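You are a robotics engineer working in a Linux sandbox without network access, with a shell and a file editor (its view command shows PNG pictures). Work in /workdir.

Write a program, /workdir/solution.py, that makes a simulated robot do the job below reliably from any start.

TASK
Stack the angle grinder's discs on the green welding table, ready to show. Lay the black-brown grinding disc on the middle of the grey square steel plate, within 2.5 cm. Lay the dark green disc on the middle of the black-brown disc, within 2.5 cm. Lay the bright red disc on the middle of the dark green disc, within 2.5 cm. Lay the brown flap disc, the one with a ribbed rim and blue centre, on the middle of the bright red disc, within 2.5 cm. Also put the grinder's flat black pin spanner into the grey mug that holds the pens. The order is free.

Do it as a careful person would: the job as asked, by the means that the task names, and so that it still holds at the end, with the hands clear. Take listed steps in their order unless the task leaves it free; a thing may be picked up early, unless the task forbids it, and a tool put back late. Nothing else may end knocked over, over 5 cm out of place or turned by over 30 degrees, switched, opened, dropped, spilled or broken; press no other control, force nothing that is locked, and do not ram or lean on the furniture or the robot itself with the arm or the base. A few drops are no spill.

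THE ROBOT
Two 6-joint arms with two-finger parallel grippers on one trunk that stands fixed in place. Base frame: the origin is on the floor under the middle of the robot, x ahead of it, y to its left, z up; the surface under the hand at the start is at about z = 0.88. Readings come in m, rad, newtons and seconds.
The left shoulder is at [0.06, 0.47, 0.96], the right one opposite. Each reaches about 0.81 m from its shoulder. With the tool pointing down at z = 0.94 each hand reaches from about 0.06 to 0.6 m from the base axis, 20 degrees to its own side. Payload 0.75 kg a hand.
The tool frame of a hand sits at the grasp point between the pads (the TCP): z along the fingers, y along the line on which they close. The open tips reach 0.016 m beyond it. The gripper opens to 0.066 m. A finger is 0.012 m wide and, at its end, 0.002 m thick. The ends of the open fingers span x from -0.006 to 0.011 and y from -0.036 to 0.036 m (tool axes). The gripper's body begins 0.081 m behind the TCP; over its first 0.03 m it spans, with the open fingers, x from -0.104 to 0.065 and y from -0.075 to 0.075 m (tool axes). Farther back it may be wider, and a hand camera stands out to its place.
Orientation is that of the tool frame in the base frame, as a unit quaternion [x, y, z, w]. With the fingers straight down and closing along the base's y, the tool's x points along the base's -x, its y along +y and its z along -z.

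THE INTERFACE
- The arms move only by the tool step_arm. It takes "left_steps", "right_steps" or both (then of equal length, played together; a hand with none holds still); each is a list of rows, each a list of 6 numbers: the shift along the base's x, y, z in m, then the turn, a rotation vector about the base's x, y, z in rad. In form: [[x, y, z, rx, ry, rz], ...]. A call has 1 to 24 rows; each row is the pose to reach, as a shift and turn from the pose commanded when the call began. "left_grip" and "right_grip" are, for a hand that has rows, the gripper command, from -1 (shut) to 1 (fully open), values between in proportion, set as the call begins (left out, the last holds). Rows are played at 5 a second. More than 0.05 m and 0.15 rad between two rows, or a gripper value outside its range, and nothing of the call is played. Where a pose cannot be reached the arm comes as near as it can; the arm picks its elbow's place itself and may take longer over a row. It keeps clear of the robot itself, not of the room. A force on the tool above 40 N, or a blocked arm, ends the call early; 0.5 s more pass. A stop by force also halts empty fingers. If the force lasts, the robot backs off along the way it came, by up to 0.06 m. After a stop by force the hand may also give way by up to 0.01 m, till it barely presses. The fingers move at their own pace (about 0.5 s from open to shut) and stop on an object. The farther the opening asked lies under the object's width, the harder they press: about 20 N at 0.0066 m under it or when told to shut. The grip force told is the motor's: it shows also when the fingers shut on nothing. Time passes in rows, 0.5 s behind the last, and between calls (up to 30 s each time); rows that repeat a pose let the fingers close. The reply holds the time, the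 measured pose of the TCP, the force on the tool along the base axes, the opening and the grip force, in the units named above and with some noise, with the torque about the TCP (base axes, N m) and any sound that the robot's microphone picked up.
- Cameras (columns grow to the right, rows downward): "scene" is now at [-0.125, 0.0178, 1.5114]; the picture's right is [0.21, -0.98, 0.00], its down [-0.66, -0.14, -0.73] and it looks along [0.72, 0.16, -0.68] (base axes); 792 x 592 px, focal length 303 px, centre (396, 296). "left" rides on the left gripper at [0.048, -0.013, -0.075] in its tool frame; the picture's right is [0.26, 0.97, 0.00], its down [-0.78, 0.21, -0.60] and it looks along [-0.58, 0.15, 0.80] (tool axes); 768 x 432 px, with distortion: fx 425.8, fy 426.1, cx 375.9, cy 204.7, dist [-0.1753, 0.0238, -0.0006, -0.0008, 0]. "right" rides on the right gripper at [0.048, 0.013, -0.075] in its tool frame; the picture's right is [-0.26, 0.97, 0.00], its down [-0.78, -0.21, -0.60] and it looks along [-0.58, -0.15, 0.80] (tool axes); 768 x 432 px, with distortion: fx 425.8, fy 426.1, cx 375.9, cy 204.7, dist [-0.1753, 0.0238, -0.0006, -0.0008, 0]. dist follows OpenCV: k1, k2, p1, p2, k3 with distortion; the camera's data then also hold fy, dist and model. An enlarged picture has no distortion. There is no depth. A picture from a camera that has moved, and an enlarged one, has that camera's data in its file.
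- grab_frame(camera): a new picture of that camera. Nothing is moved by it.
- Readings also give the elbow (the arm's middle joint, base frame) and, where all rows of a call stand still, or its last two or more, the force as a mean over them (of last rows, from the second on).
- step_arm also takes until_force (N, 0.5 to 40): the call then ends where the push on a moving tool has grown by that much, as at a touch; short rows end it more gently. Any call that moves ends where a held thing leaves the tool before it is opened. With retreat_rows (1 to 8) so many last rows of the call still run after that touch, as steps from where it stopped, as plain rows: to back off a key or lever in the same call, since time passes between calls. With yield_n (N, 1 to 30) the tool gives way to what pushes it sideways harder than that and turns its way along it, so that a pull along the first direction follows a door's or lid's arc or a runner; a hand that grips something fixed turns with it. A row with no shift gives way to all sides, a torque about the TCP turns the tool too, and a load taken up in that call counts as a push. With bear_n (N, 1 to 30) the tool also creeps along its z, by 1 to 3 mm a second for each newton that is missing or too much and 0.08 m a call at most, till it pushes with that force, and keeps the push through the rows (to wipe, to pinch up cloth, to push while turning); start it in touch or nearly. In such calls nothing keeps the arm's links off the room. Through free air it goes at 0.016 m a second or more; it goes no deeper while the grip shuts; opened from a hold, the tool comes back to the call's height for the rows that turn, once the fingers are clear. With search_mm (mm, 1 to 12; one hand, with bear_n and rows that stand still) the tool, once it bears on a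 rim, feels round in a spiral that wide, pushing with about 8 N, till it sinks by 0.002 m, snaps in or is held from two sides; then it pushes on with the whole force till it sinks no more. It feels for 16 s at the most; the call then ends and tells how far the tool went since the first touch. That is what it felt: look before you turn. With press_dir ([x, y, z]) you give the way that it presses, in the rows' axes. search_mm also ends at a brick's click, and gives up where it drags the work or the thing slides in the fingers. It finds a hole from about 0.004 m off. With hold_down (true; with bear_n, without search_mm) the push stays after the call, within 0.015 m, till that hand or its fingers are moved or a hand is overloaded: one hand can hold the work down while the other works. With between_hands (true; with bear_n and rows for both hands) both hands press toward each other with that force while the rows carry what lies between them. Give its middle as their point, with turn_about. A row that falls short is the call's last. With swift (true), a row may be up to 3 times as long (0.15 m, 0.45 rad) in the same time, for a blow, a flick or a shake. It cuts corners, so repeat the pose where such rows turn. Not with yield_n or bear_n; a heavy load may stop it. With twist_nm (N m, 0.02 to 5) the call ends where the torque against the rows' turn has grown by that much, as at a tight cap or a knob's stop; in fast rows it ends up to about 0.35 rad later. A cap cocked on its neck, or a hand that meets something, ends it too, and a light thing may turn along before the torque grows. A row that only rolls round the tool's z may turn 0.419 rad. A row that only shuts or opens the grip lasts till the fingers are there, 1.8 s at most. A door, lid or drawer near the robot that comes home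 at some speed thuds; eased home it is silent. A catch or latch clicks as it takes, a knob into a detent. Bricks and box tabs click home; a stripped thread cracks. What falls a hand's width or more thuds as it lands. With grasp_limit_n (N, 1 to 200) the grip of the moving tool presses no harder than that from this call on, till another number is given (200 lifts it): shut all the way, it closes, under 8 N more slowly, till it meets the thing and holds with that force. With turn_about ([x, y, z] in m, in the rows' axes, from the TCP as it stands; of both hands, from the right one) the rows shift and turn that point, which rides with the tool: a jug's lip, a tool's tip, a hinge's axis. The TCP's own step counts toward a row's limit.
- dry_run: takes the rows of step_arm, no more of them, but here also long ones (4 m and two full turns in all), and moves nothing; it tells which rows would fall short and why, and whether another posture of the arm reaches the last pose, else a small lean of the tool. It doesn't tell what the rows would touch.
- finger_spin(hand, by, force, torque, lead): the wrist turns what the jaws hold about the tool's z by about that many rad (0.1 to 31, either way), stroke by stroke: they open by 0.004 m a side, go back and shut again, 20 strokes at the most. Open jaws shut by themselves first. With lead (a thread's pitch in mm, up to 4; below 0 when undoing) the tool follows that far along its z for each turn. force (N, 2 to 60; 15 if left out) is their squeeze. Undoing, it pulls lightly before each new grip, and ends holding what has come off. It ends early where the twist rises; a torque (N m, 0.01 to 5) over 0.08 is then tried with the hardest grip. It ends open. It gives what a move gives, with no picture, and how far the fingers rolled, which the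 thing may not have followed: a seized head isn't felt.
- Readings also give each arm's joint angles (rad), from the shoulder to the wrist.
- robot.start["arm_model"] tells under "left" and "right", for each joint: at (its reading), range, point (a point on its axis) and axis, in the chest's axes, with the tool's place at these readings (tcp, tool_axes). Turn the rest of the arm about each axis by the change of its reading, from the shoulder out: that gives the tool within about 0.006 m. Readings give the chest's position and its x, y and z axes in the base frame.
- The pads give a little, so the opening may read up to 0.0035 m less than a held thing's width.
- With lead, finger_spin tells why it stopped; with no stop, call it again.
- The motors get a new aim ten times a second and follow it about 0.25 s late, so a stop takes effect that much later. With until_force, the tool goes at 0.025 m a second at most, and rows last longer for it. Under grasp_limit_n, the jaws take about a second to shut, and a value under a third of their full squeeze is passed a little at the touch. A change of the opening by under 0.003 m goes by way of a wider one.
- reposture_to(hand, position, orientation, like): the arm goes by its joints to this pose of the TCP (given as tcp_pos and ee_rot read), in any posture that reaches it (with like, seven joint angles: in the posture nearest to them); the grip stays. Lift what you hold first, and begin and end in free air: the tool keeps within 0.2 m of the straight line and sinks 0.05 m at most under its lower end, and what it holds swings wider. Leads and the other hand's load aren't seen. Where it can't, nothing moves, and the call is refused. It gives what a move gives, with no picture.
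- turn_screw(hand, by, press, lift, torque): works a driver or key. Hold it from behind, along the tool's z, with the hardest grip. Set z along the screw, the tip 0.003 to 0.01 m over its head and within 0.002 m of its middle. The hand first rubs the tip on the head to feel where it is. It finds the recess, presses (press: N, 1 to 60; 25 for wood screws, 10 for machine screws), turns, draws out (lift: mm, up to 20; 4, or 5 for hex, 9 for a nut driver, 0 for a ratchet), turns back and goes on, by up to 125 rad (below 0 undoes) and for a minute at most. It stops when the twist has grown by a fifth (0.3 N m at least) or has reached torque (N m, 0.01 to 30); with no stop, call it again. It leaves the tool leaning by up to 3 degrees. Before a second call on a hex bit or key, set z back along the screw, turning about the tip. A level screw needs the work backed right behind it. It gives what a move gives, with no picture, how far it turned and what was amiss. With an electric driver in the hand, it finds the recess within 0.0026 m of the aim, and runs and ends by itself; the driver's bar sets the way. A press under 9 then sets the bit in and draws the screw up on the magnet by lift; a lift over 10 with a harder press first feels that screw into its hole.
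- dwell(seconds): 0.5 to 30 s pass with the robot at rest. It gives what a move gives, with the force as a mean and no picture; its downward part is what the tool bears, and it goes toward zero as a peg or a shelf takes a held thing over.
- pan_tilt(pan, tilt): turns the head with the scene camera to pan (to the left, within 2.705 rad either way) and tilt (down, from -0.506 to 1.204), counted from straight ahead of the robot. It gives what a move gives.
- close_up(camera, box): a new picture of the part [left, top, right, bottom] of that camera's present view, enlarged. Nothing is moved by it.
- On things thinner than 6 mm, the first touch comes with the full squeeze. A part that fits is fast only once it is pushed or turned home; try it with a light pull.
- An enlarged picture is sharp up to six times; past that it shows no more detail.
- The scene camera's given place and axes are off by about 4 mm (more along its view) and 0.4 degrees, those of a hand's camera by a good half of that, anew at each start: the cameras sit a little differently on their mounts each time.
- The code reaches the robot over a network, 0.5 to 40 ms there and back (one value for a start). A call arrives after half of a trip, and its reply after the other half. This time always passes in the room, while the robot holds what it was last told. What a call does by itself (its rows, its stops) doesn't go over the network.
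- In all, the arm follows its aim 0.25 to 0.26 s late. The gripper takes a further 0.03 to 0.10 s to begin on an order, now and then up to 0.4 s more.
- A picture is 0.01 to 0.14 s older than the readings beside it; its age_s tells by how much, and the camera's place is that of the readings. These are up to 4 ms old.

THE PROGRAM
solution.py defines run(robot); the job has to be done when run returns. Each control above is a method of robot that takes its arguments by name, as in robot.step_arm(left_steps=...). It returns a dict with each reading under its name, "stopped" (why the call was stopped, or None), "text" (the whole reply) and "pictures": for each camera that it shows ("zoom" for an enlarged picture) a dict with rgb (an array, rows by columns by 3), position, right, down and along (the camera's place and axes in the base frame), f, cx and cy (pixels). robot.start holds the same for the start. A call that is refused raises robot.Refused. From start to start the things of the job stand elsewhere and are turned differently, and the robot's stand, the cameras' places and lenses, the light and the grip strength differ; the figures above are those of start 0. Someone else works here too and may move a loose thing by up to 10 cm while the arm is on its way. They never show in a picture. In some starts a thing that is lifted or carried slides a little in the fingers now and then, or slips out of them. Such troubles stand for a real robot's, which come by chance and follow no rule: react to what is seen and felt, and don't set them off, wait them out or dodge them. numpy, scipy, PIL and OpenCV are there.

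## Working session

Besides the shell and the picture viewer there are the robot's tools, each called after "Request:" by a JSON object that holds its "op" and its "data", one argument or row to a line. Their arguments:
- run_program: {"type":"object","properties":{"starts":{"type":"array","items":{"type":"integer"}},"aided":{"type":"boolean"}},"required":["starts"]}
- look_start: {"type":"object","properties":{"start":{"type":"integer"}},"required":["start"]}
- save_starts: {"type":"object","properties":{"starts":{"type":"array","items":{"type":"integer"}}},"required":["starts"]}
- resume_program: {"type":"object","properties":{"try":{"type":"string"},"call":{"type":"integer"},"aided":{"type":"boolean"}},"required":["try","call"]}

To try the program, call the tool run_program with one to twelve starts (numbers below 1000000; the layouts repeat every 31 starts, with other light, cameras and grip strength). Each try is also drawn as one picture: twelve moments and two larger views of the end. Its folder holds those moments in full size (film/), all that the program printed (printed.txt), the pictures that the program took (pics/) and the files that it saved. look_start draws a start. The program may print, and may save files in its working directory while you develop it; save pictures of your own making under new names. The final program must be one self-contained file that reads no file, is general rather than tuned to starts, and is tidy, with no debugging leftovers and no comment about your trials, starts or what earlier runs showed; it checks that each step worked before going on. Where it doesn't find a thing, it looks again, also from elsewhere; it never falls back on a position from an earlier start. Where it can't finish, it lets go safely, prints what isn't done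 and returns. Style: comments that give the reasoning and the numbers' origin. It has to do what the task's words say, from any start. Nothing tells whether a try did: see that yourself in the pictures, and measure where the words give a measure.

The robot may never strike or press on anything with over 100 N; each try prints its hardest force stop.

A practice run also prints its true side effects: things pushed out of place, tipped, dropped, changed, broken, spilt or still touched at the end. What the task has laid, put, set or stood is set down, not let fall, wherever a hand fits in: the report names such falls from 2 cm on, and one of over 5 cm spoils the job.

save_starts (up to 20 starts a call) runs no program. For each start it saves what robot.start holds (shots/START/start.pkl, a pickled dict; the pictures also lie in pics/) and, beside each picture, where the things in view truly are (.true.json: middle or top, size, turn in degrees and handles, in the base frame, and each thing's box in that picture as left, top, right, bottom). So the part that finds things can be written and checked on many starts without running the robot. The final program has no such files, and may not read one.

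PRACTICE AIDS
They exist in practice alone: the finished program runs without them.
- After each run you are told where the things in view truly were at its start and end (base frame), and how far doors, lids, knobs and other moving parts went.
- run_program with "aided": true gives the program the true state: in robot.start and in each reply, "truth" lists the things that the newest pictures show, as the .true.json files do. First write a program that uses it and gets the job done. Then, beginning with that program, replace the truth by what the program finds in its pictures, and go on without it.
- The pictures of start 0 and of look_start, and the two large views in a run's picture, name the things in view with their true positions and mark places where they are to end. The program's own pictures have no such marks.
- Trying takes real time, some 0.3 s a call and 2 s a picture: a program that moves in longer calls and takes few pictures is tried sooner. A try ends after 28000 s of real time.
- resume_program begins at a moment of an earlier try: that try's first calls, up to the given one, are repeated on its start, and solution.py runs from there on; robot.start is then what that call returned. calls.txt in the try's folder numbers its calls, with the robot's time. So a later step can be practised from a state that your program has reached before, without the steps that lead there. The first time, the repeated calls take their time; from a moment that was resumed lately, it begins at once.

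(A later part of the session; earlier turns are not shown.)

```bash
cd /workdir && cat src/20_vision.py
```

```text
# ---------------------------------------------------------------- seeing

TABLE_COLOUR = np.array([0.845, 1.0, 0.82], np.float32)   # the paint, with its green set to 1
PALE, TABLE, LIGHT, BLUE, BROWN, GREY = range(6)


def develop(picture, paints):
    """A view with exposure and colour cast taken out by the table's paint, and its edge features.

    Sheen tints the paint in some views, so the cast is the median over the camera's list of paints.
    """
    view = View(picture)
    rgb = cv2.GaussianBlur(view.rgb, (0, 0), 0.8)
    few = rgb[::4, ::4].reshape(-1, 3)
    r, g, b = few.T
    paint = few[(2 * g > 1.1 * (r + b + 8)) & (abs(r - b) < 0.14 * g)]
    if len(paint) > 100:
        paints.append(np.median(paint, axis=0))
    known = np.array(paints or [110 * TABLE_COLOUR])
    view.colour = rgb * TABLE_COLOUR / (np.median(known / known[:, 1:2], axis=0) * known[-1, 1])
    r, g, b = np.moveaxis(view.colour, -1, 0)
    view.features = [view.colour.min(axis=-1), 5 * np.maximum(g - np.maximum(r, b), 0), g.copy(),
                     np.maximum(b - r, 0), 2 * np.maximum(r - g, -0.2),
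                     np.clip(3 * np.log((2 * b + 0.1) / (r + g + 0.1)), -0.5, 0.25)]
    return view


def circle(radius, z, feature, rise, count, depth=0.0):
    """Edge points, one a row: place, outward direction, feature, its sign outward, depth of the side."""
    out = heading(np.linspace(0, 2 * np.pi, count, endpoint=False))
    return np.c_[out * radius + UP * z, out, np.tile([feature, rise, depth], (count, 1))]


def polygon(corners, z, feature, rise, depth):
    """Edge points every 3 mm round anticlockwise corners."""
    corners = np.c_[corners, np.full(len(corners), z)]
    rows = []
    for a, b in zip(corners, np.roll(corners, -1, axis=0)):
        for p in np.linspace(a, b, int(np.linalg.norm(b - a) / 0.003 + 1.5))[1:-1]:
            rows.append(np.r_[p, np.cross(unit(b - a), UP), feature, rise, depth])
    return np.array(rows)


def fit_edges(view, edges, guess, slack, reaches):
    """Moves a thing's pose until its edges lie on those in the picture."""
    slack = np.asarray(slack, float)
    x = np.zeros(6)

    def pose_at(x):
        return Pose(guess.p + x[:3] * slack[:3], turn(x[3:] * slack[3:]) @ guess.R)

    for reach in reaches:
        pose = pose_at(x)
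        local, out = edges[:, :3].copy(), edges[:, 3:6]
        # Where a side faces the camera, the outline is that side's lower edge.
        local[:, 2] -= edges[:, 8] * (np.sum((pose.inverse()(view.pose.p) - local) * out, axis=1) > 0)
        at = view.project(pose(local))
        tangent = unit(view.project(pose(local + 1e-4 * np.cross(UP, out))) - at + 1e-12)
        normal = tangent[:, ::-1] * [1, -1]
        normal *= np.sign(np.sum((view.project(pose(local + 1e-4 * out)) - at) * normal, axis=1))[:, None]
        span = max(reach * view.focal[0] / np.linalg.norm(pose.p - view.pose.p), 2.5)
        steps = np.arange(-span - 1.5, span + 1.6, 0.25)
        lines = (at[:, None] + steps[:, None] * normal[:, None]).astype(np.float32)
        values = np.zeros(lines.shape[:2])
        for feature in set(edges[:, 6]):
            own = edges[:, 6] == feature
            values[own] = cv2.remap(view.features[int(feature)], lines[own], None, cv2.INTER_CUBIC)
        rise = (values[:, 12:] - values[:, :-12]) * edges[:, 7:8]
        best = rise.argmax(axis=1)
        shown = cv2.remap(view.free, lines, None, cv2.INTER_NEAREST).min(axis=1) > 0
        found = shown & (rise.max(axis=1) > 0.08) & (best > 0) & (best < rise.shape[1] - 1)
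        if found.sum() < 12:
            return guess, 0.0
        target = lines[np.arange(len(lines)), best + 6][found]
        soft = max(span / 6, 0.7)

        def misses(x):
            return np.sum((view.project(pose_at(x)(local[found])) - target) * normal[found], axis=1)

        def costs(x):
            m = misses(x)
            return np.r_[np.sign(m) * np.sqrt(np.log1p((m / soft) ** 2)), x]

        x = least_squares(costs, x, method="lm", xtol=1e-4, ftol=1e-4).x
    fitting = np.sum(abs(misses(x)) < 1.5)
    view.dbg = (at, target, misses(x), edges[found])  # DEV
    return pose_at(x), fitting / max(shown.sum(), 0.4 * len(edges))


# Colours as ranges of log(red / green), log(blue / green) and brightness (the table's is 1).
COLOURS = {
    "table": ((-0.24, -0.09), (-0.30, -0.11), (0.5, 1.6)),
    "steel": ((-0.10, 0.15), (-0.10, 0.15), (1.05, 9.0)),
    "black-brown": ((-0.02, 0.14), (-0.05, 0.06), (0.45, 0.95)),
    "dark green": ((-0.90, -0.20), (-0.09, 0.08), (0.40, 1.2)),
    "red": ((0.55, 2.00), (-0.70, 0.00), (0.40, 1.6)),
    "brown": ((0.25, 0.55), (-0.15, 0.02), (0.35, 1.3)),
    "pale blue": ((-1.50, -0.03), (0.06, 0.80), (0.85, 9.0)),
    "plate": ((-0.22, 0.00), (0.05, 0.28), (0.60, 2.2)),
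    "black": ((-0.10, 0.12), (-0.10, 0.16), (0.05, 0.56)),
    "grey": ((-0.10, 0.05), (-0.03, 0.13), (0.20, 3.0)),
    "yellow cap": ((-0.10, 0.35), (-4.00, -0.55), (0.50, 9.0)),
    "blue cap": ((-3.00, -0.35), (0.25, 1.50), (0.30, 9.0)),
    "green cap": ((-3.00, -0.45), (-1.00, -0.15), (0.30, 9.0)),
}
PEN_CAPS = ("yellow cap", "blue cap", "green cap")


def likeness(colour, name):
    """From 0 to 1 for each pixel: how well it lies within the ranges of a colour, or of one of several."""
    if isinstance(name, tuple):
        return np.max([likeness(colour, each) for each in name], axis=0)
    r, g, b = np.moveaxis(colour + 0.03, -1, 0)
    like = 1.0
    for value, (low, high), blur in zip((np.log(r / g), np.log(b / g), g - 0.03), COLOURS[name], (0.05, 0.05, 0.1)):
        like = like * np.clip(np.minimum(value - low, high - value) / blur + 0.5, 0, 1)
    return like.astype(np.float32)


def annulus(inner, outer):
    return lambda x, y: (np.hypot(x, y) >= inner) & (np.hypot(x, y) <= outer)


def square(half):
    return lambda x, y: np.maximum(abs(x), abs(y)) <= half


def tee(grown):
    return lambda x, y: (((abs(x) <= 0.059 + grown) & (abs(y) <= 0.011 + grown))
                         | ((abs(x + 0.051) <= 0.008 + grown) & (abs(y) <= 0.02 + grown)))


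def between(inner, outer):
    return lambda x, y: outer(x, y) & ~inner(x, y)


# A region of a thing, so far under its top, of which this share has a colour (negative: lacks it).
Patch = namedtuple("Patch", "region colour share depth", defaults=(1.0, 0.0))


@dataclass(eq=False)
class Thing:
    """What a thing looks like. Its frame sits in the middle of its top."""
    name: str
    radius: float
    height: float       # of its top over the table
    patches: list       # the first one has the main colour
    core: list          # edges that can be told from afar, fitted first
    edges: list         # further edges
    posts: list         # upright cylinders round it: x, y, z of the top, radius
    period: float = 0   # the turn after which it looks the same; 0 for a round thing


def grinding_disc(colour, radius, height):
    return Thing(colour + " disc", radius, height,
                 [Patch(annulus(0.021, 0.9 * radius), colour), Patch(annulus(0.0125, 0.0172), "steel")],
                 [circle(BORE, 0, PALE, 1, 40), circle(0.0187, 0, PALE, -1, 60)],
                 [circle(radius, 0, TABLE, 1, 100, height)], [[0, 0, 0, radius]])


# Sizes as measured on the things. Grinding discs have a 22 mm bore in a 37 mm steel ring.
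BORE = 0.011
BLACK = grinding_disc("black-brown", 0.0575, 0.005)
GREEN = grinding_disc("dark green", 0.055, 0.005)
RED = grinding_disc("red", 0.0575, 0.006)
# The flap disc's label lies in a well, so on the near side the flaps make its outline.
FLAP = Thing("flap disc", 0.0575, 0.011,
             [Patch(annulus(0.035, 0.054), "brown"), Patch(annulus(0.014, 0.027), "pale blue", 1, 0.005)],
             [circle(0.0312, -0.0078, PALE, -1, 80, -0.0056), circle(0.0571, -0.001, BROWN, -1, 120, 0.0017)],
             [circle(0.016, -0.0037, BLUE, -1, 50, 0.001)], [[0, 0, 0, 0.0575]])
# The plate is 100 mm square; its blue-grey face ends at a pale bevel.
CORNERS = np.array([[1, 1], [-1, 1], [-1, -1], [1, -1]])
PLATE = Thing("steel plate", 0.071, 0.006,
              [Patch(square(0.047), "plate"), Patch(between(square(0.055), square(0.063)), "plate", -1)],
              [polygon(0.0492 * CORNERS, 0, BLUE, -1, 0)], [],
              [[0, 0, 0, 0.05]] + [[x, y, 0, 0.022] for x, y in 0.032 * CORNERS], np.pi / 2)
# The spanner's x runs from its head (16 by 40 mm) along its shaft (102 by 22 mm) to its foot.
# Its edges are rounded, so its outline lies 0.3 mm inside these sizes.
HALF_TEE = np.array([[0.0587, 0.0107], [-0.0433, 0.0107], [-0.0433, 0.0197], [-0.0587, 0.0197]])
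SPANNER = Thing("pin spanner", 0.062, 0.003,
                [Patch(tee(-0.002), "black"), Patch(between(tee(0.004), tee(0.011)), "black", -1)],
                [polygon(np.vstack([HALF_TEE, HALF_TEE[::-1] * [1, -1]]), -0.0005, LIGHT, 1, 0.0023)], [],
                [[x, 0, 0, 0.013] for x in np.linspace(-0.03, 0.048, 6)]
                + [[-0.05, y, 0, 0.011] for y in (-0.011, 0.011)], 2 * np.pi)
FOOT = np.array([0.059, 0.0, -0.0015])
# The mug is 92 mm tall, stands on a 5 mm sheet and is grey for its upper 57 mm. Its posts
# take in the pens and, on whichever side it is, the handle.
MUG_INSIDE, MUG_DEPTH, PENS_ABOVE = 0.0365, 0.087, 0.043
MUG = Thing("pen mug", 0.04, 0.097,
            [Patch(annulus(0.028, 0.039), "grey"), Patch(annulus(0.028, 0.039), "grey", 1, 0.045),
             Patch(annulus(0.043, 0.05), "grey", -0.8), Patch(annulus(0, 0.034), PEN_CAPS, 0.08, -0.015)],
            [circle(0.04, 0, GREY, -1, 80, 0.057)], [circle(MUG_INSIDE, 0, LIGHT, 1, 80)],
            [[0, 0, PENS_ABOVE + 0.01, 0.05], [0, 0, -0.01, 0.078]])
STACK = [PLATE, BLACK, GREEN, RED, FLAP]
CELL = 0.002


def grid(half_x, half_y):
    x, y = (np.arange(-round(h / CELL), round(h / CELL) + 1) * CELL for h in (half_x, half_y))
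    return np.stack(np.meshgrid(x, y, [0.0], indexing="ij"), axis=-1)[:, :, 0]


def sums(image, region, thing, yaw):
    """For each cell, the sum of an image over a region laid there at this yaw; and its count of cells."""
    local = grid(thing.radius + 0.02, thing.radius + 0.02) @ turn(UP * yaw)
    kernel = region(local[..., 0], local[..., 1]).astype(np.float32)
    return cv2.filter2D(image, -1, kernel, borderType=cv2.BORDER_CONSTANT), kernel.sum()


def best_pose(thing, points, scores_at):
    """The highest score over a grid of places and a thing's yaws, and the pose that has it."""
    best = (0.0, None)
    for yaw in np.arange(0, max(thing.period, 0.01), np.radians(6)):
        scores = scores_at(yaw)
        if scores.max() > best[0]:
            best = (scores.max(), Pose(points[np.unravel_index(scores.argmax(), scores.shape)], turn(UP * yaw)))
    return best


def match_colours(view, thing, middle, half):
    """A score up to 1 for a thing's colour patches within a level rectangle, and the best pose."""
    points = grid(half[0] + thing.radius, half[1] + thing.radius) + middle
    images = []
    for patch in thing.patches:
        shown = view.shows(points - UP * patch.depth).astype(np.float32)
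        like = likeness(view.sample(view.colour, points - UP * patch.depth), patch.colour)
        images.append(np.dstack([shown * (like if patch.share > 0 else 1 - like), shown]))

    def scores_at(yaw):
        scores = 1.0
        for patch, image in zip(thing.patches, images):
            total, cells = sums(image, patch.region, thing, yaw)
            like, shown = np.moveaxis(total / cells, -1, 0)
            # What the picture does not show counts a little less than half.
            scores = scores * np.minimum(like / abs(patch.share) + 0.4 * (1 - shown), 1) * (shown > 0.3)
        return scores

    return best_pose(thing, points, scores_at)


def locate(view, thing, expected, half=(0.04, 0.04), rise=0.01, tilt=0.05, least=0.3):
    """A thing's pose near the expected one (None if it is not there) and a mark up to 1 for how well it fits.

    Its height and tilt may be off by about rise and tilt; its colours must score least or more.
    """
    score, pose = match_colours(view, thing, expected.p, half)
    view.q = (round(score, 2),)  # DEV
    if score < least:
        return None, 0.0
    slack = [0.02, 0.02, rise, tilt, tilt, 0.2 if thing.period else 1e-3]

    def refine(guess):
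        guess = fit_edges(view, np.vstack(thing.core), guess, slack[:3] + [1e-3, 1e-3, slack[5]], [0.007, 0.004])[0]
        return fit_edges(view, np.vstack(thing.core + thing.edges), guess, slack, [0.004, 0.002, 0.001])

    guesses = [pose]
    if thing is SPANNER:    # sheen greys parts of it, which shifts the colours' match along its shaft
        guesses += [pose.shifted(by * pose.R[:, 0]) for by in (-0.012, 0.012, -0.024, 0.024)] + [expected]
    pose, share = max(map(refine, guesses), key=lambda fit: fit[1])
    view.q = (round(score, 2), round(share, 2))  # DEV
    return (pose, score * share) if share > 0.35 else (None, 0.0)


def locate_under(view, thing, z, covers):
    """Where a covered thing lies, by what sticks out from under the discs on it; None if little does."""
    points = grid(0.14, 0.14) + np.r_[covers[0][1].p[:2], z]
    votes = (likeness(view.sample(view.colour, points), thing.patches[0].colour) - 0.5) * view.shows(points)
    rays = points - view.pose.p
    for cover, place in covers:
        for level in (place.p[2], place.p[2] - cover.height):
            crossing = points + rays * (level - z) / rays[..., 2:]
            votes *= np.linalg.norm((crossing - place.p)[..., :2], axis=-1) > cover.radius + 0.002
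    region = square(0.049) if thing is PLATE else thing.patches[0].region
    score, pose = best_pose(thing, points, lambda yaw: sums(votes, region, thing, yaw)[0])
    view.q = (round(score, 1),)  # DEV
    return pose if 2 * score * CELL ** 2 > 6e-4 else None       # 6 square centimetres


def pen_caps(view, mug):
    """The points that the pens' caps take up over a mug seen from above."""
    points = grid(0.044, 0.044) + mug.p + UP * PENS_ABOVE / 2
    caps = (likeness(view.sample(view.colour, points), PEN_CAPS) > 0.5).astype(np.uint8)
    caps = caps & (cv2.blur(caps * 9, (3, 3)) > 4)
    return (points[caps > 0] - mug.p) * [1, 1, 0]


def rim_hidden(view, mug):
    """What length of a mug's bright rim is hidden by something black, seen from above."""
    points = mug(0.038 * heading(np.radians([np.arange(360)])))
    light = view.sample(view.colour, points).max(axis=-1)[view.shows(points)]
    return np.radians(np.sum(light < 0.6 * np.median(light))) * 0.038
```

```bash
cd /workdir && cat src/30_arm.py src/40_table.py
```

```text
# ---------------------------------------------------------------- the arms

# The hand in the tool frame, as fitted to its outline in the pictures. Finger points are those of
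# the +y finger, with y counted from its tip. The outline runs down the front edge, across the tip
# and up the back edge.
TOE = np.array([0.0087, 0.0, 0.016])    # the corner of the tips that is lowest when the hand leans
HEEL = np.array([-0.0016, 0.0, 0.016])  # the other corner, which then points ahead
FINGER_OUTLINE = np.array([[0.0125, 0.015, -0.009], TOE, HEEL, [-0.0161, 0.004, -0.024]])
FINGER_BODY = np.array([TOE, HEEL, [0.017, 0.033, -0.039], [-0.031, 0.008, -0.064], [-0.01, 0.05, -0.07],
                        [0.025, 0.04, -0.06], [0.025, 0.005, -0.04]])
# Balls (x, y, z, radius) round a finger, and round the bracket, camera, rail and wrist.
FINGER_BALLS = np.array([[0.0035, 0.002, 0.011, 0.006], [0.0, 0.007, -0.008, 0.013], [-0.004, 0.016, -0.035, 0.023]])
HAND_BALLS = np.array([[-0.085, 0, -0.09, 0.038], [0.052, 0, -0.085, 0.02], [-0.015, 0.075, -0.1, 0.035],
                       [-0.015, -0.075, -0.1, 0.035], [-0.01, 0, -0.1, 0.04], [0, 0, -0.15, 0.04],
                       [0, 0, -0.2, 0.045]])
WRIST = np.array([0.0, 0.0, -0.2])
MAX_OPENING = 0.066
# Measured: a moving joint stops FRICTION short of its command (rad); at the shoulder this grows
# with the arm's weight (per N m), and the weight also pulls shoulder and elbow down by SAG.
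FRICTION = np.array([0.0025, 0.006, 0.0065, 0.002, 0.004, 0.003])
FRICTION_PER_NM = np.array([0, 0.0013, 0, 0, 0, 0])
SAG_PER_NM = np.array([0, 0.0024, 0.0014, 0, 0, 0])
JOINTS = [0, 1, 3, 4, 5, 6]             # the third of the seven joints told never moves


class Trouble(Exception):
    """A step did not work out; the caller may look again and retry."""


def fingers(points, opening):
    """Points or balls of one finger, for each of the two at this opening."""
    one = np.array(points)
    one[:, 1] += opening / 2
    other = one.copy()
    other[:, 1] *= -1
    return one, other


def clearance(pose, opening, posts, load=()):
    """The least gap between a hand (and the balls round its load) and upright posts."""
    balls = np.vstack([HAND_BALLS, *fingers(FINGER_BALLS, opening), *load])
    offset = pose(balls[:, :3])[:, None] - posts[:, :3]
    beside = np.maximum(np.hypot(offset[..., 0], offset[..., 1]) - posts[:, 3], 0)
    return np.min(np.hypot(beside, np.maximum(offset[..., 2], 0)) - balls[:, 3:], initial=1.0)


def play(commands, opening=None):
    """Plays equally long lists of commanded poses, one list for each arm that moves."""
    robot = next(iter(commands)).robot
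    for first in range(0, max(map(len, commands.values())), 24):
        order = {}
        for arm, poses in commands.items():
            order[arm.side + "_steps"] = [np.r_[c.p - arm.command.p, turn_vector(c.R @ arm.command.R.T)].tolist()
                                          for c in poses[first:first + 24]]
            if opening is not None:
                order[arm.side + "_grip"] = float(np.clip(2 * opening / MAX_OPENING - 1, -1, 1))
        reply = robot.step_arm(**order)
        for arm, poses in commands.items():
            arm.note(reply)
            arm.command = poses[first:first + 24][-1]
            if reply["stopped"]:    # the robot now takes the measured pose for the commanded one
                arm.command, arm.aim, arm.push = arm.chain(arm.q)[0], arm.q, np.zeros(6)
        if reply["stopped"]:
            raise Trouble("a move was stopped: " + reply["stopped"])


def move_together(goals, rows):
    """Moves several hands in step, on from their last aims, so that a press between them lasts."""
    play({arm: arm.commands(arm.plan(goal, q=arm.aim, rows=rows), arm.aim) for arm, goal in goals.items()})


class Arm:
    def __init__(self, robot, side):
        self.robot, self.side = robot, side
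        start = robot.start
        model = start["arm_model"][side]
        chest = Pose(start["chest position"])
        self.zero = np.array(model["at"])[JOINTS]
        self.limits = np.array(model["range"])[JOINTS]
        self.points = chest(np.array(model["point"])[JOINTS])
        self.axes = unit(np.array(model["axis"])[JOINTS])
        self.home = Pose(chest(model["tcp"]), Rotation.from_matrix(np.array(model["tool_axes"]).T).as_matrix())
        self.shoulder = self.points[1]
        # Here the hand hides none of the table from the scene camera.
        self.parked = Pose([0.28, 0.53 * np.sign(self.shoulder[1]), 1.12], FINGERS_DOWN)
        self.told_mount = self.home.inverse() * View(start["pictures"][side]).pose
        self.mount, self.mount_shifts, self.paints = self.told_mount, [], []
        self.errors = np.zeros(12)      # see true_tool and true_camera
        self.sightings = []
        self.trim = np.zeros(6)         # shift and turn added to commands, learnt from where moves end
        self.push = np.zeros(6)         # the way each joint is being pushed through its friction
        self.command = Pose(self.command_for(self.zero).p, FINGERS_DOWN)
        self.q = self.aim = self.zero
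        self.note(start)

    def chain(self, q):
        """The tool's pose at these joint angles, and each joint's axis and a point on it."""
        link, axes, points = Pose(np.zeros(3)), [], []
        for axis, point, angle in zip(self.axes, self.points, q - self.zero):
            axes.append(link.R @ axis)
            points.append(link(point))
            R = cv2.Rodrigues(axis * angle)[0]
            link = link * Pose(point - R @ point, R)
        return link * self.home, np.array(axes), np.array(points)

    def solve(self, goal, q, damping=1e-3, rounds=15):
        """Joint angles near q for a tool pose, and how far they miss it (m, 1 rad = 0.2 m)."""
        weight = np.array([1, 1, 1, 0.2, 0.2, 0.2])
        for _ in range(rounds):
            tool, axes, points = self.chain(q)
            miss = np.r_[goal.p - tool.p, turn_vector(goal.R @ tool.R.T)] * weight
            if np.linalg.norm(miss) < 2e-5:
                break
            J = np.vstack([np.cross(axes, tool.p - points).T, axes.T]) * weight[:, None]
            step = np.linalg.solve(J.T @ J + damping ** 2 * np.eye(6), J.T @ miss)
            q = q + step * min(1, 0.5 / abs(step).max())
        return q, np.linalg.norm(miss)

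    def note(self, reply):
        told = Pose(reply[self.side + "_tcp_pos"], Rotation.from_quat(reply[self.side + "_ee_rot"]).as_matrix())
        self.q = self.solve(told, np.array(reply[self.side + "_joint angles"])[JOINTS], 0.05, 2)[0]
        self.opening = reply[self.side + "_width"]
        self.force = np.array(reply[self.side + "_contact_force"])  # DEV

    def true_tool(self, q, errors):
        """The readings are off by a fixed angle in each joint and a shift of the whole arm."""
        return self.chain(q + errors[:6])[0].shifted(errors[6:9])

    def true_camera(self, q, errors):
        return self.true_tool(q, errors) * Pose(self.mount.p, turn(errors[9:]) @ self.mount.R)

    @property
    def tool(self):
        return self.true_tool(self.q, self.errors)

    def calibrate(self, seen, known, turned):
        """Refits the errors to one more thing that lies flat: as the hand sees it, and where it is."""
        self.sightings.append((self.q, seen, known, turned))
        # The errors' usual sizes, after the robot's description: degrees in the wrist, less elsewhere.
        spread = np.array([0.02, 0.015, 0.02, 0.05, 0.04, 0.05] + [0.008] * 3 + [0.005] * 3)

        def costs(x):
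            misses = []
            for q, seen, known, turned in self.sightings:
                pose = self.true_camera(q, x * spread) * seen
                misses += [(pose.p - known.p) / [0.002, 0.002, 0.001], pose.R[:2, 2] / 0.007,
                           [turned * turn_vector(pose.R @ known.R.T)[2] / 0.015]]
            m = np.concatenate(misses)
            return np.r_[np.sign(m) * 2 * np.sqrt(np.log1p(m * m / 4)), x]   # outliers count little

        self.errors = least_squares(costs, self.errors / spread, method="lm", ftol=1e-3).x * spread

    def friction(self, pose):
        """The force on the tool that friction alone shows as the arm moves through a pose.

        Upper arm and forearm are 0.303 m each. As they straighten, the elbow's friction (3.6 N m
        in the readings) shows as ever more force, and 40 N stop a move.
        """
        reach = np.linalg.norm(pose(WRIST) - self.shoulder)
        return 3.6 / np.sqrt(0.303 ** 2 - reach ** 2 / 4) if reach < 0.595 else np.inf

    def strain(self, pose):
        """How awkward a pose is for the arm, stretched or folded; 0 if not at all."""
        if apart(pose(WRIST), self.shoulder) < 0.1:
            return np.inf
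        return max((self.friction(pose) - 20) / 6, (0.27 - np.linalg.norm(pose(WRIST) - self.shoulder)) / 0.035, 0) ** 2

    def cost(self, pose, opening, posts):
        """The strain of a pose, with more for a twisted wrist and for gaps under 12 mm to the posts."""
        twist = wrap(bearing(-pose.R[:, 0]) - bearing(pose(WRIST) - self.shoulder))
        strain = self.strain(pose) if abs(twist) < 2.5 else np.inf
        gap = clearance(pose, opening, posts) if strain < np.inf else 0
        return strain + (twist / 1.5) ** 2 + (max(0.012 - gap, 0) / 0.005) ** 2 if gap > -0.003 else np.inf

    def plan(self, goal, pace=0.03, q=None, rows=None):
        """Joint waypoints of a straight move, from where the arm is or from q; pace is in m a row."""
        first = self.q if q is None else q
        begin = split(self.true_tool(first, self.errors))
        change = split(goal) - begin
        short = wrap(change[3])
        for yaw in (short, short - 2 * np.pi * np.sign(short)):     # the wrist may have to go the long way
            change[3] = yaw
            count = rows or int(max(np.linalg.norm(change[:3]) / pace, np.linalg.norm(change[3:]) / 0.115)) + 1
            path, q = [], first
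            for s in np.linspace(begin, begin + change, count + 1)[1:]:
                q, miss = self.solve(Pose(s[:3] - self.errors[6:9], tool_axes(s[3], s[4:])), q + self.errors[:6])
                q = q - self.errors[:6]
                if miss > 0.002 or np.any(q < self.limits[:, 0]) or np.any(q > self.limits[:, 1]):
                    break
                path.append(q)
            else:
                return path
        raise Trouble("the %s hand cannot reach there" % self.side)

    def command_for(self, q):
        """The pose to command so that the soft joints end at q."""
        tool, axes, points = self.chain(q)
        torque = np.zeros(6)
        for kg, place, n in ((0.8, points[2], 2), (0.55, points[4], 3), (0.9, tool([0, 0, -0.11]), 6)):
            torque[:n] -= 9.81 * kg * np.cross(axes[:n], place - points[:n])[:, 2]
        pose = self.chain(q - SAG_PER_NM * torque + self.push * (FRICTION + FRICTION_PER_NM * abs(torque)))[0]
        return Pose(pose.p + self.trim[:3], turn(self.trim[3:]) @ pose.R)

    def commands(self, path, before):
        """Poses to command along joint waypoints, each joint beyond its aim by its friction."""
        commands = []
        for q in path:
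            moving = abs(q - before) > 0.0012
            self.push = np.where(moving, np.sign(q - before), self.push * 0.7)
            before = np.where(moving, q, before)
            commands.append(self.command_for(q))
        self.aim = path[-1]
        return commands + commands[-1:]

    def move(self, *goals, pace=0.03, within=None, opening=None, free=True):
        """Goes through the goals in turn. A free move ends out of touch, so its miss trims the next."""
        for _ in range(3):
            path = [self.q]
            for goal in goals:
                path += self.plan(goal, pace, path[-1])
            play({self: self.commands(path[1:], self.q)}, opening)
            goals, miss = [goal], np.r_[goal.p - self.tool.p, turn_vector(goal.R @ self.tool.R.T)]
            if free:
                self.trim += 0.6 * np.clip(miss, -0.02, 0.02) * min(1, 0.006 / np.linalg.norm(miss[:3]))
            if within is None or np.linalg.norm(miss[:3]) < within:
                return

    def lower(self, goal, beyond):
        """Sinks to the goal, and up to so far beyond, till it bears; gives its height over the goal then.

        Friction spoils the force readings, but a hand that bears stays behind its aim.
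        """
        height = self.tool.p[2] - goal.p[2]
        aim = 0.001
        while aim > -beyond - 0.004:
            self.move(goal.shifted(UP * aim), pace=0.004, free=False)
            height, before = self.tool.p[2] - goal.p[2], height
            dbg("   lower", round(aim * 1e3, 1), round(height * 1e3, 1), self.force)  # DEV
            if height - aim > 0.0065 or (height - aim > 0.003 and before - height < 0.0008):
                break
            aim -= 0.002
        self.move(goal.shifted(UP * (height - 0.0003)), free=False)     # ease off
        return height

    def grip(self, opening):
        play({self: [self.command] * 3}, opening)

    def withdraw(self, by=0.06):
        """Lifts the fingers out of a bore, then draws them back along their length."""
        raised = self.tool.shifted(UP * 0.014)
        self.move(raised, pace=0.005, free=False)
        self.move(raised.shifted(-by * raised.R[:, 2]), pace=0.02)

    def look(self):
        """The hand camera's view; the fingers hide part of it."""
        view = develop(self.robot.grab_frame(camera=self.side)["pictures"][self.side], self.paints)
        self.q = self.solve(view.pose * self.told_mount.inverse(), self.q, 0.05, 2)[0]
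        if len(self.mount_shifts) < 5 and self.opening > 0.064:
            self.find_mount(view)
        view.pose = self.mount
        for corners in fingers(FINGER_BODY, self.opening):
            view.hide(corners)
        view.pose = self.true_camera(self.q, self.errors)
        REC.mark("look", side=self.side, pose=(view.pose.p, view.pose.R), mount=(self.mount.p, self.mount.R), free=np.packbits(view.free > 0.5))  # DEV
        return view

    def find_mount(self, view):
        """Finds where the camera sits on the hand from the dark outline of the fingers."""
        image = np.log(cv2.GaussianBlur(view.rgb, (0, 0), 1).max(axis=2) + 10)
        points, along = [], []
        for sign, corners in zip((1, -1), fingers(FINGER_OUTLINE, self.opening)):
            for a, b in zip(corners, corners[1:]):
                points.append(np.linspace(a, b, 16)[2:-2])
                along.append(np.tile(unit(b - a) * sign, (12, 1)))
        points, along = np.vstack(points), np.vstack(along)

        def pixels(shift, p=points):
            view.pose = self.told_mount.shifted(shift)
            return view.project(p)

        shift = np.zeros(3)
        outward = unit(pixels(shift, points + 1e-4 * along) - pixels(shift))[:, ::-1] * [-1, 1]
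        for reach in (36, 20, 10, 5):
            steps = np.arange(-reach, reach, 0.25)
            lines = pixels(shift)[:, None] + steps[:, None] * outward[:, None]
            values = cv2.remap(image, lines.astype(np.float32), None, cv2.INTER_LINEAR)
            rise = values[:, 8:] - values[:, :-8]
            edge = lines[np.arange(len(lines)), rise.argmax(axis=1) + 4]
            seen = rise.max(axis=1) > 0.12
            if seen.sum() < 20:
                return
            fit = least_squares(lambda s: np.sum((pixels(s) - edge) * outward, axis=1)[seen], shift,
                                loss="cauchy", f_scale=reach / 8, x_scale=1e-3)
            shift = fit.x
        dbg("   mount", self.side, (shift * 1e3).round(1), np.sum(abs(fit.fun) < 1.5))  # DEV
        if np.sum(abs(fit.fun) < 1.5) > 0.6 * len(points):
            self.mount_shifts.append(shift)
            self.mount = self.told_mount.shifted(np.median(self.mount_shifts, axis=0))


# ---------------------------------------------------------------- what lies where

THINGS = STACK + [SPANNER, MUG]
# The part of the table that the hands reach: its middle, and half its depth and width.
WORK_MIDDLE, WORK_HALF = np.array([0.43, 0.0, TABLE_Z]), np.array([0.27, 0.62])
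LOOKALIKE = 0.45    # dark cables and table edges get marks of up to 0.3 as the spanner


class Table:
    """The things' places, kept up with the scene camera."""

    def __init__(self, robot):
        self.robot = robot
        self.places = {}        # of all things, as last seen
        self.seen = set()       # those that the last survey showed
        self.covered = set()    # those that lie under the next one of the stack
        self.bare = None        # the cells of the work area that show bare table
        self.paints = []
        self.face(0.0, 0.85)

    def face(self, pan, tilt):
        self.robot.pan_tilt(pan=pan, tilt=tilt)
        self.scene = View(self.robot.grab_frame(camera="scene")["pictures"]["scene"])

    def close_up(self, middle, half, height):
        """An enlarged scene picture of a box that stands on a level rectangle."""
        pixels = self.scene.project(middle + np.array([[*(half * c), z] for c in CORNERS for z in (0, height)]))
        box = np.clip(np.r_[pixels.min(axis=0), pixels.max(axis=0)], 0, np.tile(self.scene.rgb.shape[1::-1], 2))
        reply = self.robot.close_up(camera="scene", box=box.astype(int).tolist())
        return develop(reply["pictures"]["zoom"], self.paints)

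    def zoom_on(self, thing, place):
        """A thing's pose and mark from a close-up of the place where it should be."""
        view = self.close_up(place.p - UP * thing.height, np.array([0.1, 0.1]), thing.height + 0.03)
        return locate(view, thing, place, tilt=0.001 if thing in (MUG, SPANNER) else 0.03)

    def survey(self, things):
        """Looks for these things in each half of the work area."""
        half = WORK_HALF * [1, 0.55]
        cells = grid(*WORK_HALF) + WORK_MIDDLE
        found, marks = {}, Counter()
        self.bare = np.zeros(cells.shape[:2], bool)
        for side in (-1, 1):
            middle = WORK_MIDDLE + [0, side * (WORK_HALF - half)[1], 0]
            view = self.close_up(middle + [0.02, 0, 0], half, 0.02)
            self.bare |= likeness(view.sample(view.colour, cells), "table") > 0.3
            for thing in things:
                pose, mark = locate(view, thing, Pose(middle + UP * thing.height), half, 0.01, 0.01)
                if mark > max(marks[thing], LOOKALIKE * (thing is SPANNER)):
                    found[thing], marks[thing] = pose, mark
        dbg("survey", {t.name[:5]: round(m, 2) for t, m in marks.items()})  # DEV
        self.update(found)

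    def update(self, found):
        """Takes in what was found, and works out where the things are that the stack hides."""
        known = dict(self.places)
        self.seen, covered = set(found), set()
        for thing, pose in found.items():
            # One camera tells a thing's direction far better than its distance, so it is put at
            # the height of the table, or of the pile that it hides.
            pile = []
            for under in STACK[:STACK.index(thing)][::-1] if thing in STACK else []:
                if under in found or under not in known:
                    break
                pile.append(under)
            pose = self.scene.at_height(pose, TABLE_Z + sum(each.height for each in [thing] + pile))
            if pile and pile[0] not in self.covered and apart(pose.p, known[pile[0]].p) > 0.075:
                pose, pile = self.scene.at_height(pose, TABLE_Z + thing.height), []
            self.places[thing] = Pose(pose.p, turn(UP * bearing(pose.R[:, 0])))
            if pile:
                self.look_under(thing, pile)
                covered.update(pile)
        self.covered = covered
        dbg_places(self)  # DEV

    def look_under(self, top, pile):
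        """Finds each layer by what sticks out. If nothing does, it can't be far from the layer on it."""
        covers = [(top, self.places[top])]
        view = self.close_up(np.r_[self.places[top].p[:2], TABLE_Z], np.array([0.15, 0.15]), 0.02)
        for thing in pile:
            cover, place = covers[-1]
            beneath = place.shifted(-UP * cover.height)
            pose = locate_under(view, thing, beneath.p[2], covers)
            dbg("   under", thing.name, view.q, pose and pose.p)  # DEV
            if pose is None:
                pose = self.places[thing]
                pose = pose if apart(pose.p, beneath.p) < 0.02 else Pose(beneath.p, pose.R)
            self.places[thing] = pose
            covers.append((thing, pose))

    def posts(self, things=THINGS, without=()):
        """Upright cylinders round the things: x, y, z of the top and radius, one a row."""
        return np.reshape([[*self.places[thing](post[:3]), post[3]] for thing in things
                           if thing in self.places and thing not in without for post in thing.posts], (-1, 4))

    def highest(self, thing, way):
        """The top of the highest flat thing that this one passes over along these points."""
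        posts = self.posts(without=(thing, MUG))
        gaps = np.linalg.norm(np.array(way)[:, None, :2] - posts[:, :2], axis=-1).min(axis=0) - posts[:, 3]
        return posts[gaps < thing.radius + 0.03, 2].max(initial=TABLE_Z)

    def room(self, thing):
        """A function that tells how far bare table extends round points, were this thing taken away."""
        cells = grid(*WORK_HALF) + WORK_MIDDLE
        bare = self.bare.copy()
        for *centre, radius in self.posts([thing]):
            behind = self.scene.at_height(Pose(centre), TABLE_Z).p
            for middle in (centre, behind):
                bare |= np.linalg.norm((cells - middle)[..., :2], axis=-1) < radius + 0.01
        bare = cv2.morphologyEx(bare.astype(np.uint8), cv2.MORPH_CLOSE, np.ones((7, 7)))    # rust spots
        for *centre, radius in self.posts(without=[thing]):
            bare[np.linalg.norm((cells - centre)[..., :2], axis=-1) < radius] = 0
        room = CELL * cv2.distanceTransform(np.pad(bare, 1), cv2.DIST_L2, 5)

        def at(points):
            index = np.clip(np.round((points - cells[0, 0])[..., :2] / CELL) + 1, 0, np.array(room.shape) - 1)
            return room[tuple(np.moveaxis(index.astype(int), -1, 0))]

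        return at

    def free_spots(self, thing, near):
        """Places where a thing could lie clear of all else and of the table's edge, the nearest first."""
        spots = grid(*WORK_HALF)[::10, ::10].reshape(-1, 3) + WORK_MIDDLE + UP * thing.height
        spots = spots[self.room(thing)(spots) > thing.radius + 0.012]
        return sorted(spots, key=lambda spot: apart(spot, near))
```

```bash
cd /workdir && sed -n 1,330p src/50_job.py
```

```text
# ---------------------------------------------------------------- the job

CENTRED, ALLOWED = 0.015, 0.023     # a disc farther off than the first is laid again; the task allows 0.025
MIDDLE = np.array([0.3, 0.0, TABLE_Z])      # both hands reach here with ease
TRIES = 9                           # for each thing

# Leans of a pinching hand, and what it costs to pick with each. Leaning lengthens the reach, but
# from about 0.35 rad on too little of the 10 mm wide tips lies against a 5 mm disc, and it slips.
LEANS = {0.1: 0.0, 0.19: 0.0, 0.28: 0.5, 0.38: 7.0, 0.48: 14.0}

# The tool's poses in the thing's frame as it is picked and laid, and the width between the fingers.
Carry = namedtuple("Carry", "cost arm pick lay width")


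def pinches(thing, side, lean):
    """Tool poses in a thing's frame that all hold it alike, the finger tips level with its underside.

    A grinding disc is wider than the hand opens, so one finger goes into its bore and the other
    outside its rim. Its weight then hangs on the line between them and does not turn it.
    """
    if thing is SPANNER:
        yaws, middles = [np.pi * (side > 0)], [np.array([-0.005, 0, 0])]
    else:
        yaws = np.radians(np.arange(0, 360, 15))
        middles = heading(yaws + side * np.pi / 2) * (thing.radius + BORE) / 2
    return [leaning(TOE, middle - 0.005 * np.cos(lean) * heading(yaw) - UP * thing.height, yaw, lean)
            for yaw, middle in zip(yaws, middles)]


def cradle(centre, yaw, lean, gap=0.0):
    """The pose in which the open finger tips stand at the flap disc's rim, level with its underside."""
    back = np.sqrt(FLAP.radius ** 2 - (MAX_OPENING / 2) ** 2) + (TOE - HEEL)[0] * np.cos(lean) + 0.002 + gap
    return leaning(TOE, centre - UP * FLAP.height - back * heading(yaw), yaw, lean)


def hanging(foot, azimuth, tilt=0.0):
    """The spanner's pose foot down, its upper face to the hand, its head tilted that way too."""
    out = heading(azimuth)
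    R = turn(np.cross(out, UP) * tilt) @ np.column_stack([-UP, np.cross(out, UP), -out])
    return Pose(foot - R @ FOOT, R)


class Job:
    def __init__(self, robot):
        self.robot = robot
        self.arms = [Arm(robot, "left"), Arm(robot, "right")]
        self.table = Table(robot)
        self.handled = []           # the discs moved so far; of two that overlap, the later lies on top
        self.tries = Counter()
        self.spanner_in = False
        self.put_back = None        # while something is held: how to set it down safely

    # ------------------------------------------------------------ moving and looking

    def route(self, arm, begin, goal, load=()):
        """Poses that lead to the goal and keep clear of the mug, the one tall thing in reach."""
        posts = self.table.posts([MUG])
        least = min(0.005, *(clearance(pose, arm.opening, posts, load) - 0.001 for pose in (begin, goal)))
        for detour in ([0, 0, 0], [-0.05, 0, 0], [-0.1, 0, 0], [-0.15, 0, 0], [-0.05, 0, 0.08], [-0.1, 0, 0.15]):
            way = [blend(begin, goal, share).shifted(detour) for share in (0.25, 0.75) if any(detour)] + [goal]
            try:
                path = [arm.plan(begin)[-1]]
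                for pose in way:
                    path += arm.plan(pose, q=path[-1])
            except Trouble:
                continue
            if all(clearance(arm.true_tool(q, arm.errors), arm.opening, posts, load) >= least for q in path):
                return way
        raise Trouble("the %s hand has no clear way" % arm.side)

    def travel(self, arm, goal, **options):
        arm.move(*self.route(arm, arm.tool, goal), **options)

    def park(self):
        for arm in self.arms:
            if np.linalg.norm(arm.tool.p - arm.parked.p) > 0.03:
                if arm.tool.p[2] < TABLE_Z + 0.06:
                    arm.withdraw()
                self.travel(arm, arm.parked, pace=0.036, opening=MAX_OPENING)

    def viewpoint(self, arm, thing, twist=0.0):
        """The cost of the best pose that has a thing between the open fingers' tips in the picture, and that pose."""
        point = self.table.places[thing].p
        shown_at = [-0.045 if thing is SPANNER else -0.025, 0, 0.088]   # the spanner must show from end to end
        ahead, posts, options = bearing(point - arm.shoulder), self.table.posts(), []
        for lean in (0.0, 0.2, 0.38, 0.55):     # a steep view measures best, a leaning hand reaches farther
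            for turned in (0.0, 0.4, -0.4, 0.8, -0.8, 1.4, -1.4):
                pose = leaning(shown_at, point, ahead + turned, lean)
                options.append((arm.cost(pose, MAX_OPENING, posts) + 2 * lean + 2 * abs(turned - twist), pose))
        return min(options, key=lambda option: option[0])

    def sight(self, arm, thing, again=None):
        """Where the hand's camera finds a thing, for the first time or again near a pose.

        A first sight of a thing that lies as the scene camera saw it also calibrates the arm.
        """
        known, view = again or self.table.places[thing], arm.look()
        pose, _ = locate(view, thing, known, tilt=0.02 if thing is SPANNER else 0.05, least=0.15)
        dbg_sight(arm, thing, view, pose, known)  # DEV
        if pose is None or apart(pose.p, known.p) > 0.03:
            raise Trouble("the %s is not where it was" % thing.name)
        tilted = swing(pose.R[:, 2], UP)
        rough = len(arm.sightings) < 3
        if not rough and np.linalg.norm(tilted) > 0.05:
            return pose
        if not again and (rough or (apart(pose.p, known.p) < 0.01 and abs(pose.p[2] - known.p[2]) < 0.004)):
            seen = view.pose.inverse() * pose
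            arm.calibrate(seen, known, thing is SPANNER)
            pose = arm.true_camera(arm.q, arm.errors) * seen
        return Pose(pose.p, turn(swing(pose.R[:, 2], UP)) @ pose.R)

    def inspect(self, arm, thing, twist=0.0):
        self.travel(arm, self.viewpoint(arm, thing, twist)[1], opening=MAX_OPENING)
        return self.sight(arm, thing)

    def calibrate(self, arm):
        """Shows the hand the three nearest flat things, with the wrist turned a different way for each."""
        things = sorted(self.table.seen & set(STACK), key=lambda t: apart(self.table.places[t].p, arm.shoulder))
        things = [t for t in things if self.viewpoint(arm, t)[0] < 6]
        for thing, twist in list(zip(things * 3, (0.8, -0.4, 0.4)))[len(arm.sightings):]:
            self.inspect(arm, thing, -twist * np.sign(arm.shoulder[1]))

    def search(self, thing):
        """Looks for a thing that the survey missed: closer with the scene camera, then with each hand."""
        spots = [np.array([x, y, TABLE_Z + thing.height]) for y in np.linspace(-0.45, 0.45, 6) for x in (0.3, 0.48)]
        if thing in self.table.places:
            spots.sort(key=lambda spot: apart(spot, self.table.places[thing].p))
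        for by_hand in (False, True):
            for spot in spots:
                if by_hand:
                    arm = min(self.arms, key=lambda arm: apart(arm.shoulder, spot))
                    self.travel(arm, leaning([-0.09, 0, 0.23], spot, bearing(spot - arm.shoulder), 0.1))
                    view = arm.look()
                    self.park()
                else:
                    view = self.table.close_up(spot, np.array([0.2, 0.17]), 0.02)
                pose, mark = locate(view, thing, Pose(spot), (0.17, 0.12), 0.015, 0.1)
                dbg("  search", thing.name, by_hand, spot, view.q)  # DEV
                if mark > (LOOKALIKE if thing is SPANNER else 0.25):
                    self.table.places[thing] = pose
                    return
        self.tries[thing] += TRIES // 2
        raise Trouble("the %s is nowhere to be seen" % thing.name)

    def place_of(self, thing):
        if thing not in self.table.seen | self.table.covered:
            self.search(thing)
        return self.table.places[thing]

    # ------------------------------------------------------------ carrying with one hand

    def plan_carry(self, thing, place, goal, arms):
        """The easiest way for one of these arms to take a thing from a place to a goal."""
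        posts, best = self.table.posts(without=[thing]), Carry(np.inf, None, None, None, None)
        # A little chance in the choice keeps a retry from repeating what has failed.
        chance = np.random.default_rng(self.tries[thing])
        spread = 0.7 * (self.tries[thing] > 2)
        width = 0.022 if thing is SPANNER else thing.radius - BORE

        def easiest(arm, end, poses):
            beside = posts[posts[:, 2] > end.p[2] - thing.height + 0.002]
            costs = [arm.cost(end * pose, width + 0.016, beside) + spread * chance.random() for pose in poses]
            return min(costs), poses[np.argmin(costs)]

        for arm, side in product(arms, (-1, 1)):
            picks, lays = ({lean: easiest(arm, end, pinches(thing, side, lean)) for lean in LEANS}
                           for end in (place, goal))
            # If the hand leans more to lay, the thing lands edge first and turns flat between the fingers.
            for first, last in product(LEANS, LEANS):
                cost = picks[first][0] + LEANS[first] + lays[last][0] + 10 * (last - first)
                if 0 <= last - first < 0.25 and cost < best.cost:
                    best = Carry(cost, arm, picks[first][1], lays[last][1], width)
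        return best

    def pick(self, arm, thing, pinch, width):
        """Pinches a thing and leaves the hand down; gives the thing's pose."""
        place = self.inspect(arm, thing)
        self.travel(arm, (place * pinch).shifted(UP * 0.045), opening=width + 0.016)
        arm.move((place * pinch).shifted(UP * 0.02), pace=0.01, within=0.002)
        closer = self.sight(arm, thing, place)
        if apart(closer.p, place.p) > 0.012:
            raise Trouble("the %s has moved" % thing.name)
        grasp = closer * pinch
        arm.move(grasp.shifted(UP * (thing.height + 0.004)), pace=0.005, within=0.0015)
        height = arm.lower(grasp, 0.003)
        dbg("  touch", thing.name, "lean %.2f" % np.linalg.norm(split(grasp)[4:]), round(height * 1e3, 1))  # DEV
        if height > max(thing.height - 0.001, 0.0045):
            raise Trouble("a finger came down on top of the " + thing.name)
        self.put_back = lambda: self.release(arm, 0.04)
        arm.grip(0)
        self.check_hold(arm, thing, width)
        return closer

    def check_hold(self, arm, thing, width):
        dbg("  hold", thing.name, arm.opening, arm.force)  # DEV
        if abs(arm.opening - width) > 0.005:
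            raise Trouble("the %s is not between the fingers" % thing.name)

    def release(self, arm, beyond, goal=None):
        """Sets a pinched thing down at a goal, or right under the hand, and lets it go."""
        if arm.opening > 0.01:
            arm.lower(goal or arm.tool, beyond)
        self.put_back = None
        arm.grip(arm.opening + 0.011)       # half the bore: the inner finger stays clear of its far side
        arm.withdraw()

    def carry(self, thing, goal, plan):
        if plan.arm is None:
            raise Trouble("no hand can take the %s there" % thing.name)
        arm = plan.arm
        dbg(" carry", thing.name, arm.side, "cost %.1f" % plan.cost, goal.p, "leans %.2f %.2f" % (np.linalg.norm(split(plan.pick)[4:]), np.linalg.norm(split(plan.lay)[4:])), "reach %.3f" % np.linalg.norm((goal * plan.lay)(WRIST) - arm.shoulder))  # DEV
        place = self.pick(arm, thing, plan.pick, plan.width)
        self.handled.append(thing)
        # Carried low, a thing that slips has not far to fall.
        level = self.table.highest(thing, np.linspace(place.p, goal.p, 20)) + thing.height + 0.015
        lifted = arm.tool.shifted(UP * max(level - place.p[2], 0.015))
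        arm.move(lifted, pace=0.008, free=False)
        self.check_hold(arm, thing, plan.width)
        dip = thing.radius * (np.linalg.norm(split(plan.lay)[4:]) - np.linalg.norm(split(plan.pick)[4:]))
        above = (goal * plan.lay).shifted(UP * (level + dip - goal.p[2]))
        way = self.route(arm, lifted, above, [np.r_[plan.pick.inverse().p, thing.radius]])
        arm.move(*way, pace=0.025, within=0.003)
        self.check_hold(arm, thing, plan.width)
        self.release(arm, goal.p[2] - TABLE_Z, goal * plan.lay)

    def move_disc(self, disc, goal):
        """Carries a grinding disc to its goal, or to where the other hand takes over, if that is easier."""
        place = self.table.places[disc]
        direct = self.plan_carry(disc, place, goal, self.arms)
        if direct.cost > 3.5:
            giver, taker = sorted(self.arms, key=lambda arm: -apart(arm.shoulder, goal.p))
            for spot in self.table.free_spots(disc, MIDDLE)[:60:4]:
                first = self.plan_carry(disc, place, Pose(spot), [giver])
                if first.cost + self.plan_carry(disc, Pose(spot), goal, [taker]).cost < direct.cost - 1:
                    return self.carry(disc, Pose(spot), first)
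        self.carry(disc, goal, direct)

    # ------------------------------------------------------------ the flap disc, with both hands

    def cradles(self, stance, gap=0.0):
        """Both hands' poses for a stance: the disc's place, the left hand's yaw and each hand's lean."""
        return {arm: cradle(stance[:3], stance[3] + np.pi * i, stance[4 + i], gap) for i, arm in enumerate(self.arms)}

    def plan_stance(self, centre):
        """The cost of the easiest stance with the flap disc at a place, and that stance."""
        posts = self.table.posts(without=[FLAP])
        posts = posts[posts[:, 2] > centre[2] - FLAP.height + 0.002]
        options = []
        # The leans add up to 1.2 rad at least, which keeps the hands' brackets 4 cm apart.
        for leans in ((0.61, 0.61), (0.49, 0.73), (0.73, 0.49), (0.61, 0.73), (0.73, 0.61), (0.73, 0.73)):
            for yaw in np.radians(np.arange(-140, -39, 5)):
                stance = np.r_[centre, yaw, leans]
                cost = sum(max(arm.cost(pose, MAX_OPENING, posts), arm.cost(wide, MAX_OPENING, posts))
                           for (arm, pose), wide in zip(self.cradles(stance).items(),
                                                        self.cradles(stance, 0.012).values()))
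                # Where friction shows as more than 23 N, the hands cannot press firmly.
                cost += sum(max(arm.friction(pose) - 22, 0) ** 2 for arm, pose in self.cradles(stance).items()) / 5
                options.append((cost + 2 * (max(leans) - 0.61), stance))
        return min(options, key=lambda option: option[0])

    def reach_rim(self, arm, yaw, lean):
        """Sets the open fingers on the table just short of the flap disc; gives its place as this hand finds it."""
        place = self.table.places[FLAP]
        self.travel(arm, cradle(place.p + UP * 0.045, yaw, lean, 0.04), opening=MAX_OPENING)
        centre = self.sight(arm, FLAP).p
        if apart(centre, place.p) > 0.02:
            raise Trouble("the flap disc has moved")
        ready = cradle(centre, yaw, lean, 0.008)
        arm.move(ready.shifted(UP * 0.04), ready.shifted(UP * 0.012), pace=0.012, within=0.002)
        height = arm.lower(ready, 0.006)
        dbg("  touch flap", arm.side, "lean %.2f" % lean, round(height * 1e3, 1))  # DEV
        if height > 0.007:
            raise Trouble("a finger came down on something beside the flap disc")
        return centre + UP * height

    def carry_flap(self, goal):
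        """Lifts the flap disc between both hands: no finger fits its hole, and no hand spans it."""
        (cost, first), (cost_there, last) = self.plan_stance(self.table.places[FLAP].p), self.plan_stance(goal.p)
        dbg(" flap", round(cost, 1), first, round(cost_there, 1), last)  # DEV
        if cost + cost_there == np.inf:
            raise Trouble("the two hands cannot both reach the flap disc")
        found = {arm: self.reach_rim(arm, first[3] + np.pi * i, first[4 + i]) for i, arm in enumerate(self.arms)}
        first[:3] = np.mean(list(found.values()), axis=0)
        hold = Squeeze(self, {arm: centre - first[:3] for arm, centre in found.items()}, first)
        self.put_back = lambda: hold.set_down(0.05)
        self.handled.append(FLAP)
        hold.take(last[3] - first[3])
        level = self.table.highest(FLAP, np.linspace(first[:3], last[:3], 20)) + FLAP.height + 0.014
        hold.go(np.r_[first[:2], max(level, hold.stance[2]), hold.stance[3:]], 0.015)
        hold.go(np.r_[last[:2], level, last[3:]], 0.04)
        hold.go(np.r_[last[:2], last[2] + 0.005, last[3:]], 0.015)
        self.put_back = None
        hold.set_down(goal.p[2] - TABLE_Z)

    def push_flap(self, cost_here):
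        """Slides the flap disc to where both hands reach it better; tells whether there is such a spot."""
        centre, room = self.table.places[FLAP].p, self.table.room(FLAP)
        posts = self.table.posts(without=[FLAP])
        best = (cost_here - 1.0, None)
        for spot in self.table.free_spots(FLAP, (centre + MIDDLE) / 2)[:120]:
            if room(np.linspace(centre, spot, 20)).min() < min(FLAP.radius + 0.005, room(centre) - 0.003):
                continue
            yaw = bearing(spot - centre)
            cost, arm, lean = min(((max(arm.cost(cradle(point, yaw, lean, 0.008), MAX_OPENING, posts)
                                        for point in (centre, spot)), arm, lean)
                                   for arm in self.arms for lean in (0.45, 0.61)), key=lambda option: option[0])
            cost = 0.3 * cost + 4 * apart(spot, centre)
            if cost < best[0]:
                cost += self.plan_stance(spot)[0]
                best = min(best, (cost, (arm, spot, yaw, lean)), key=lambda option: option[0])
        dbg(" push", cost_here, best)  # DEV
        if best[1] is None:
            return False
        arm, spot, yaw, lean = best[1]
        found = self.reach_rim(arm, yaw, lean) + UP * 0.002
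        arm.move(cradle(found, yaw, lean), pace=0.004, free=False)
        arm.move(cradle(found + (spot - centre) * [1, 1, 0], yaw, lean), pace=0.01, free=False)
        arm.move(arm.tool.shifted(-0.01 * heading(yaw)), pace=0.005, free=False)
        return True

    def move_flap(self, goal):
        place = self.table.places[FLAP]
        cost = self.plan_stance(place.p)[0]
        if cost < 3 or place.p[2] > TABLE_Z + FLAP.height + 0.003 or not self.push_flap(cost):
            self.carry_flap(goal)

    # ------------------------------------------------------------ the stack
```

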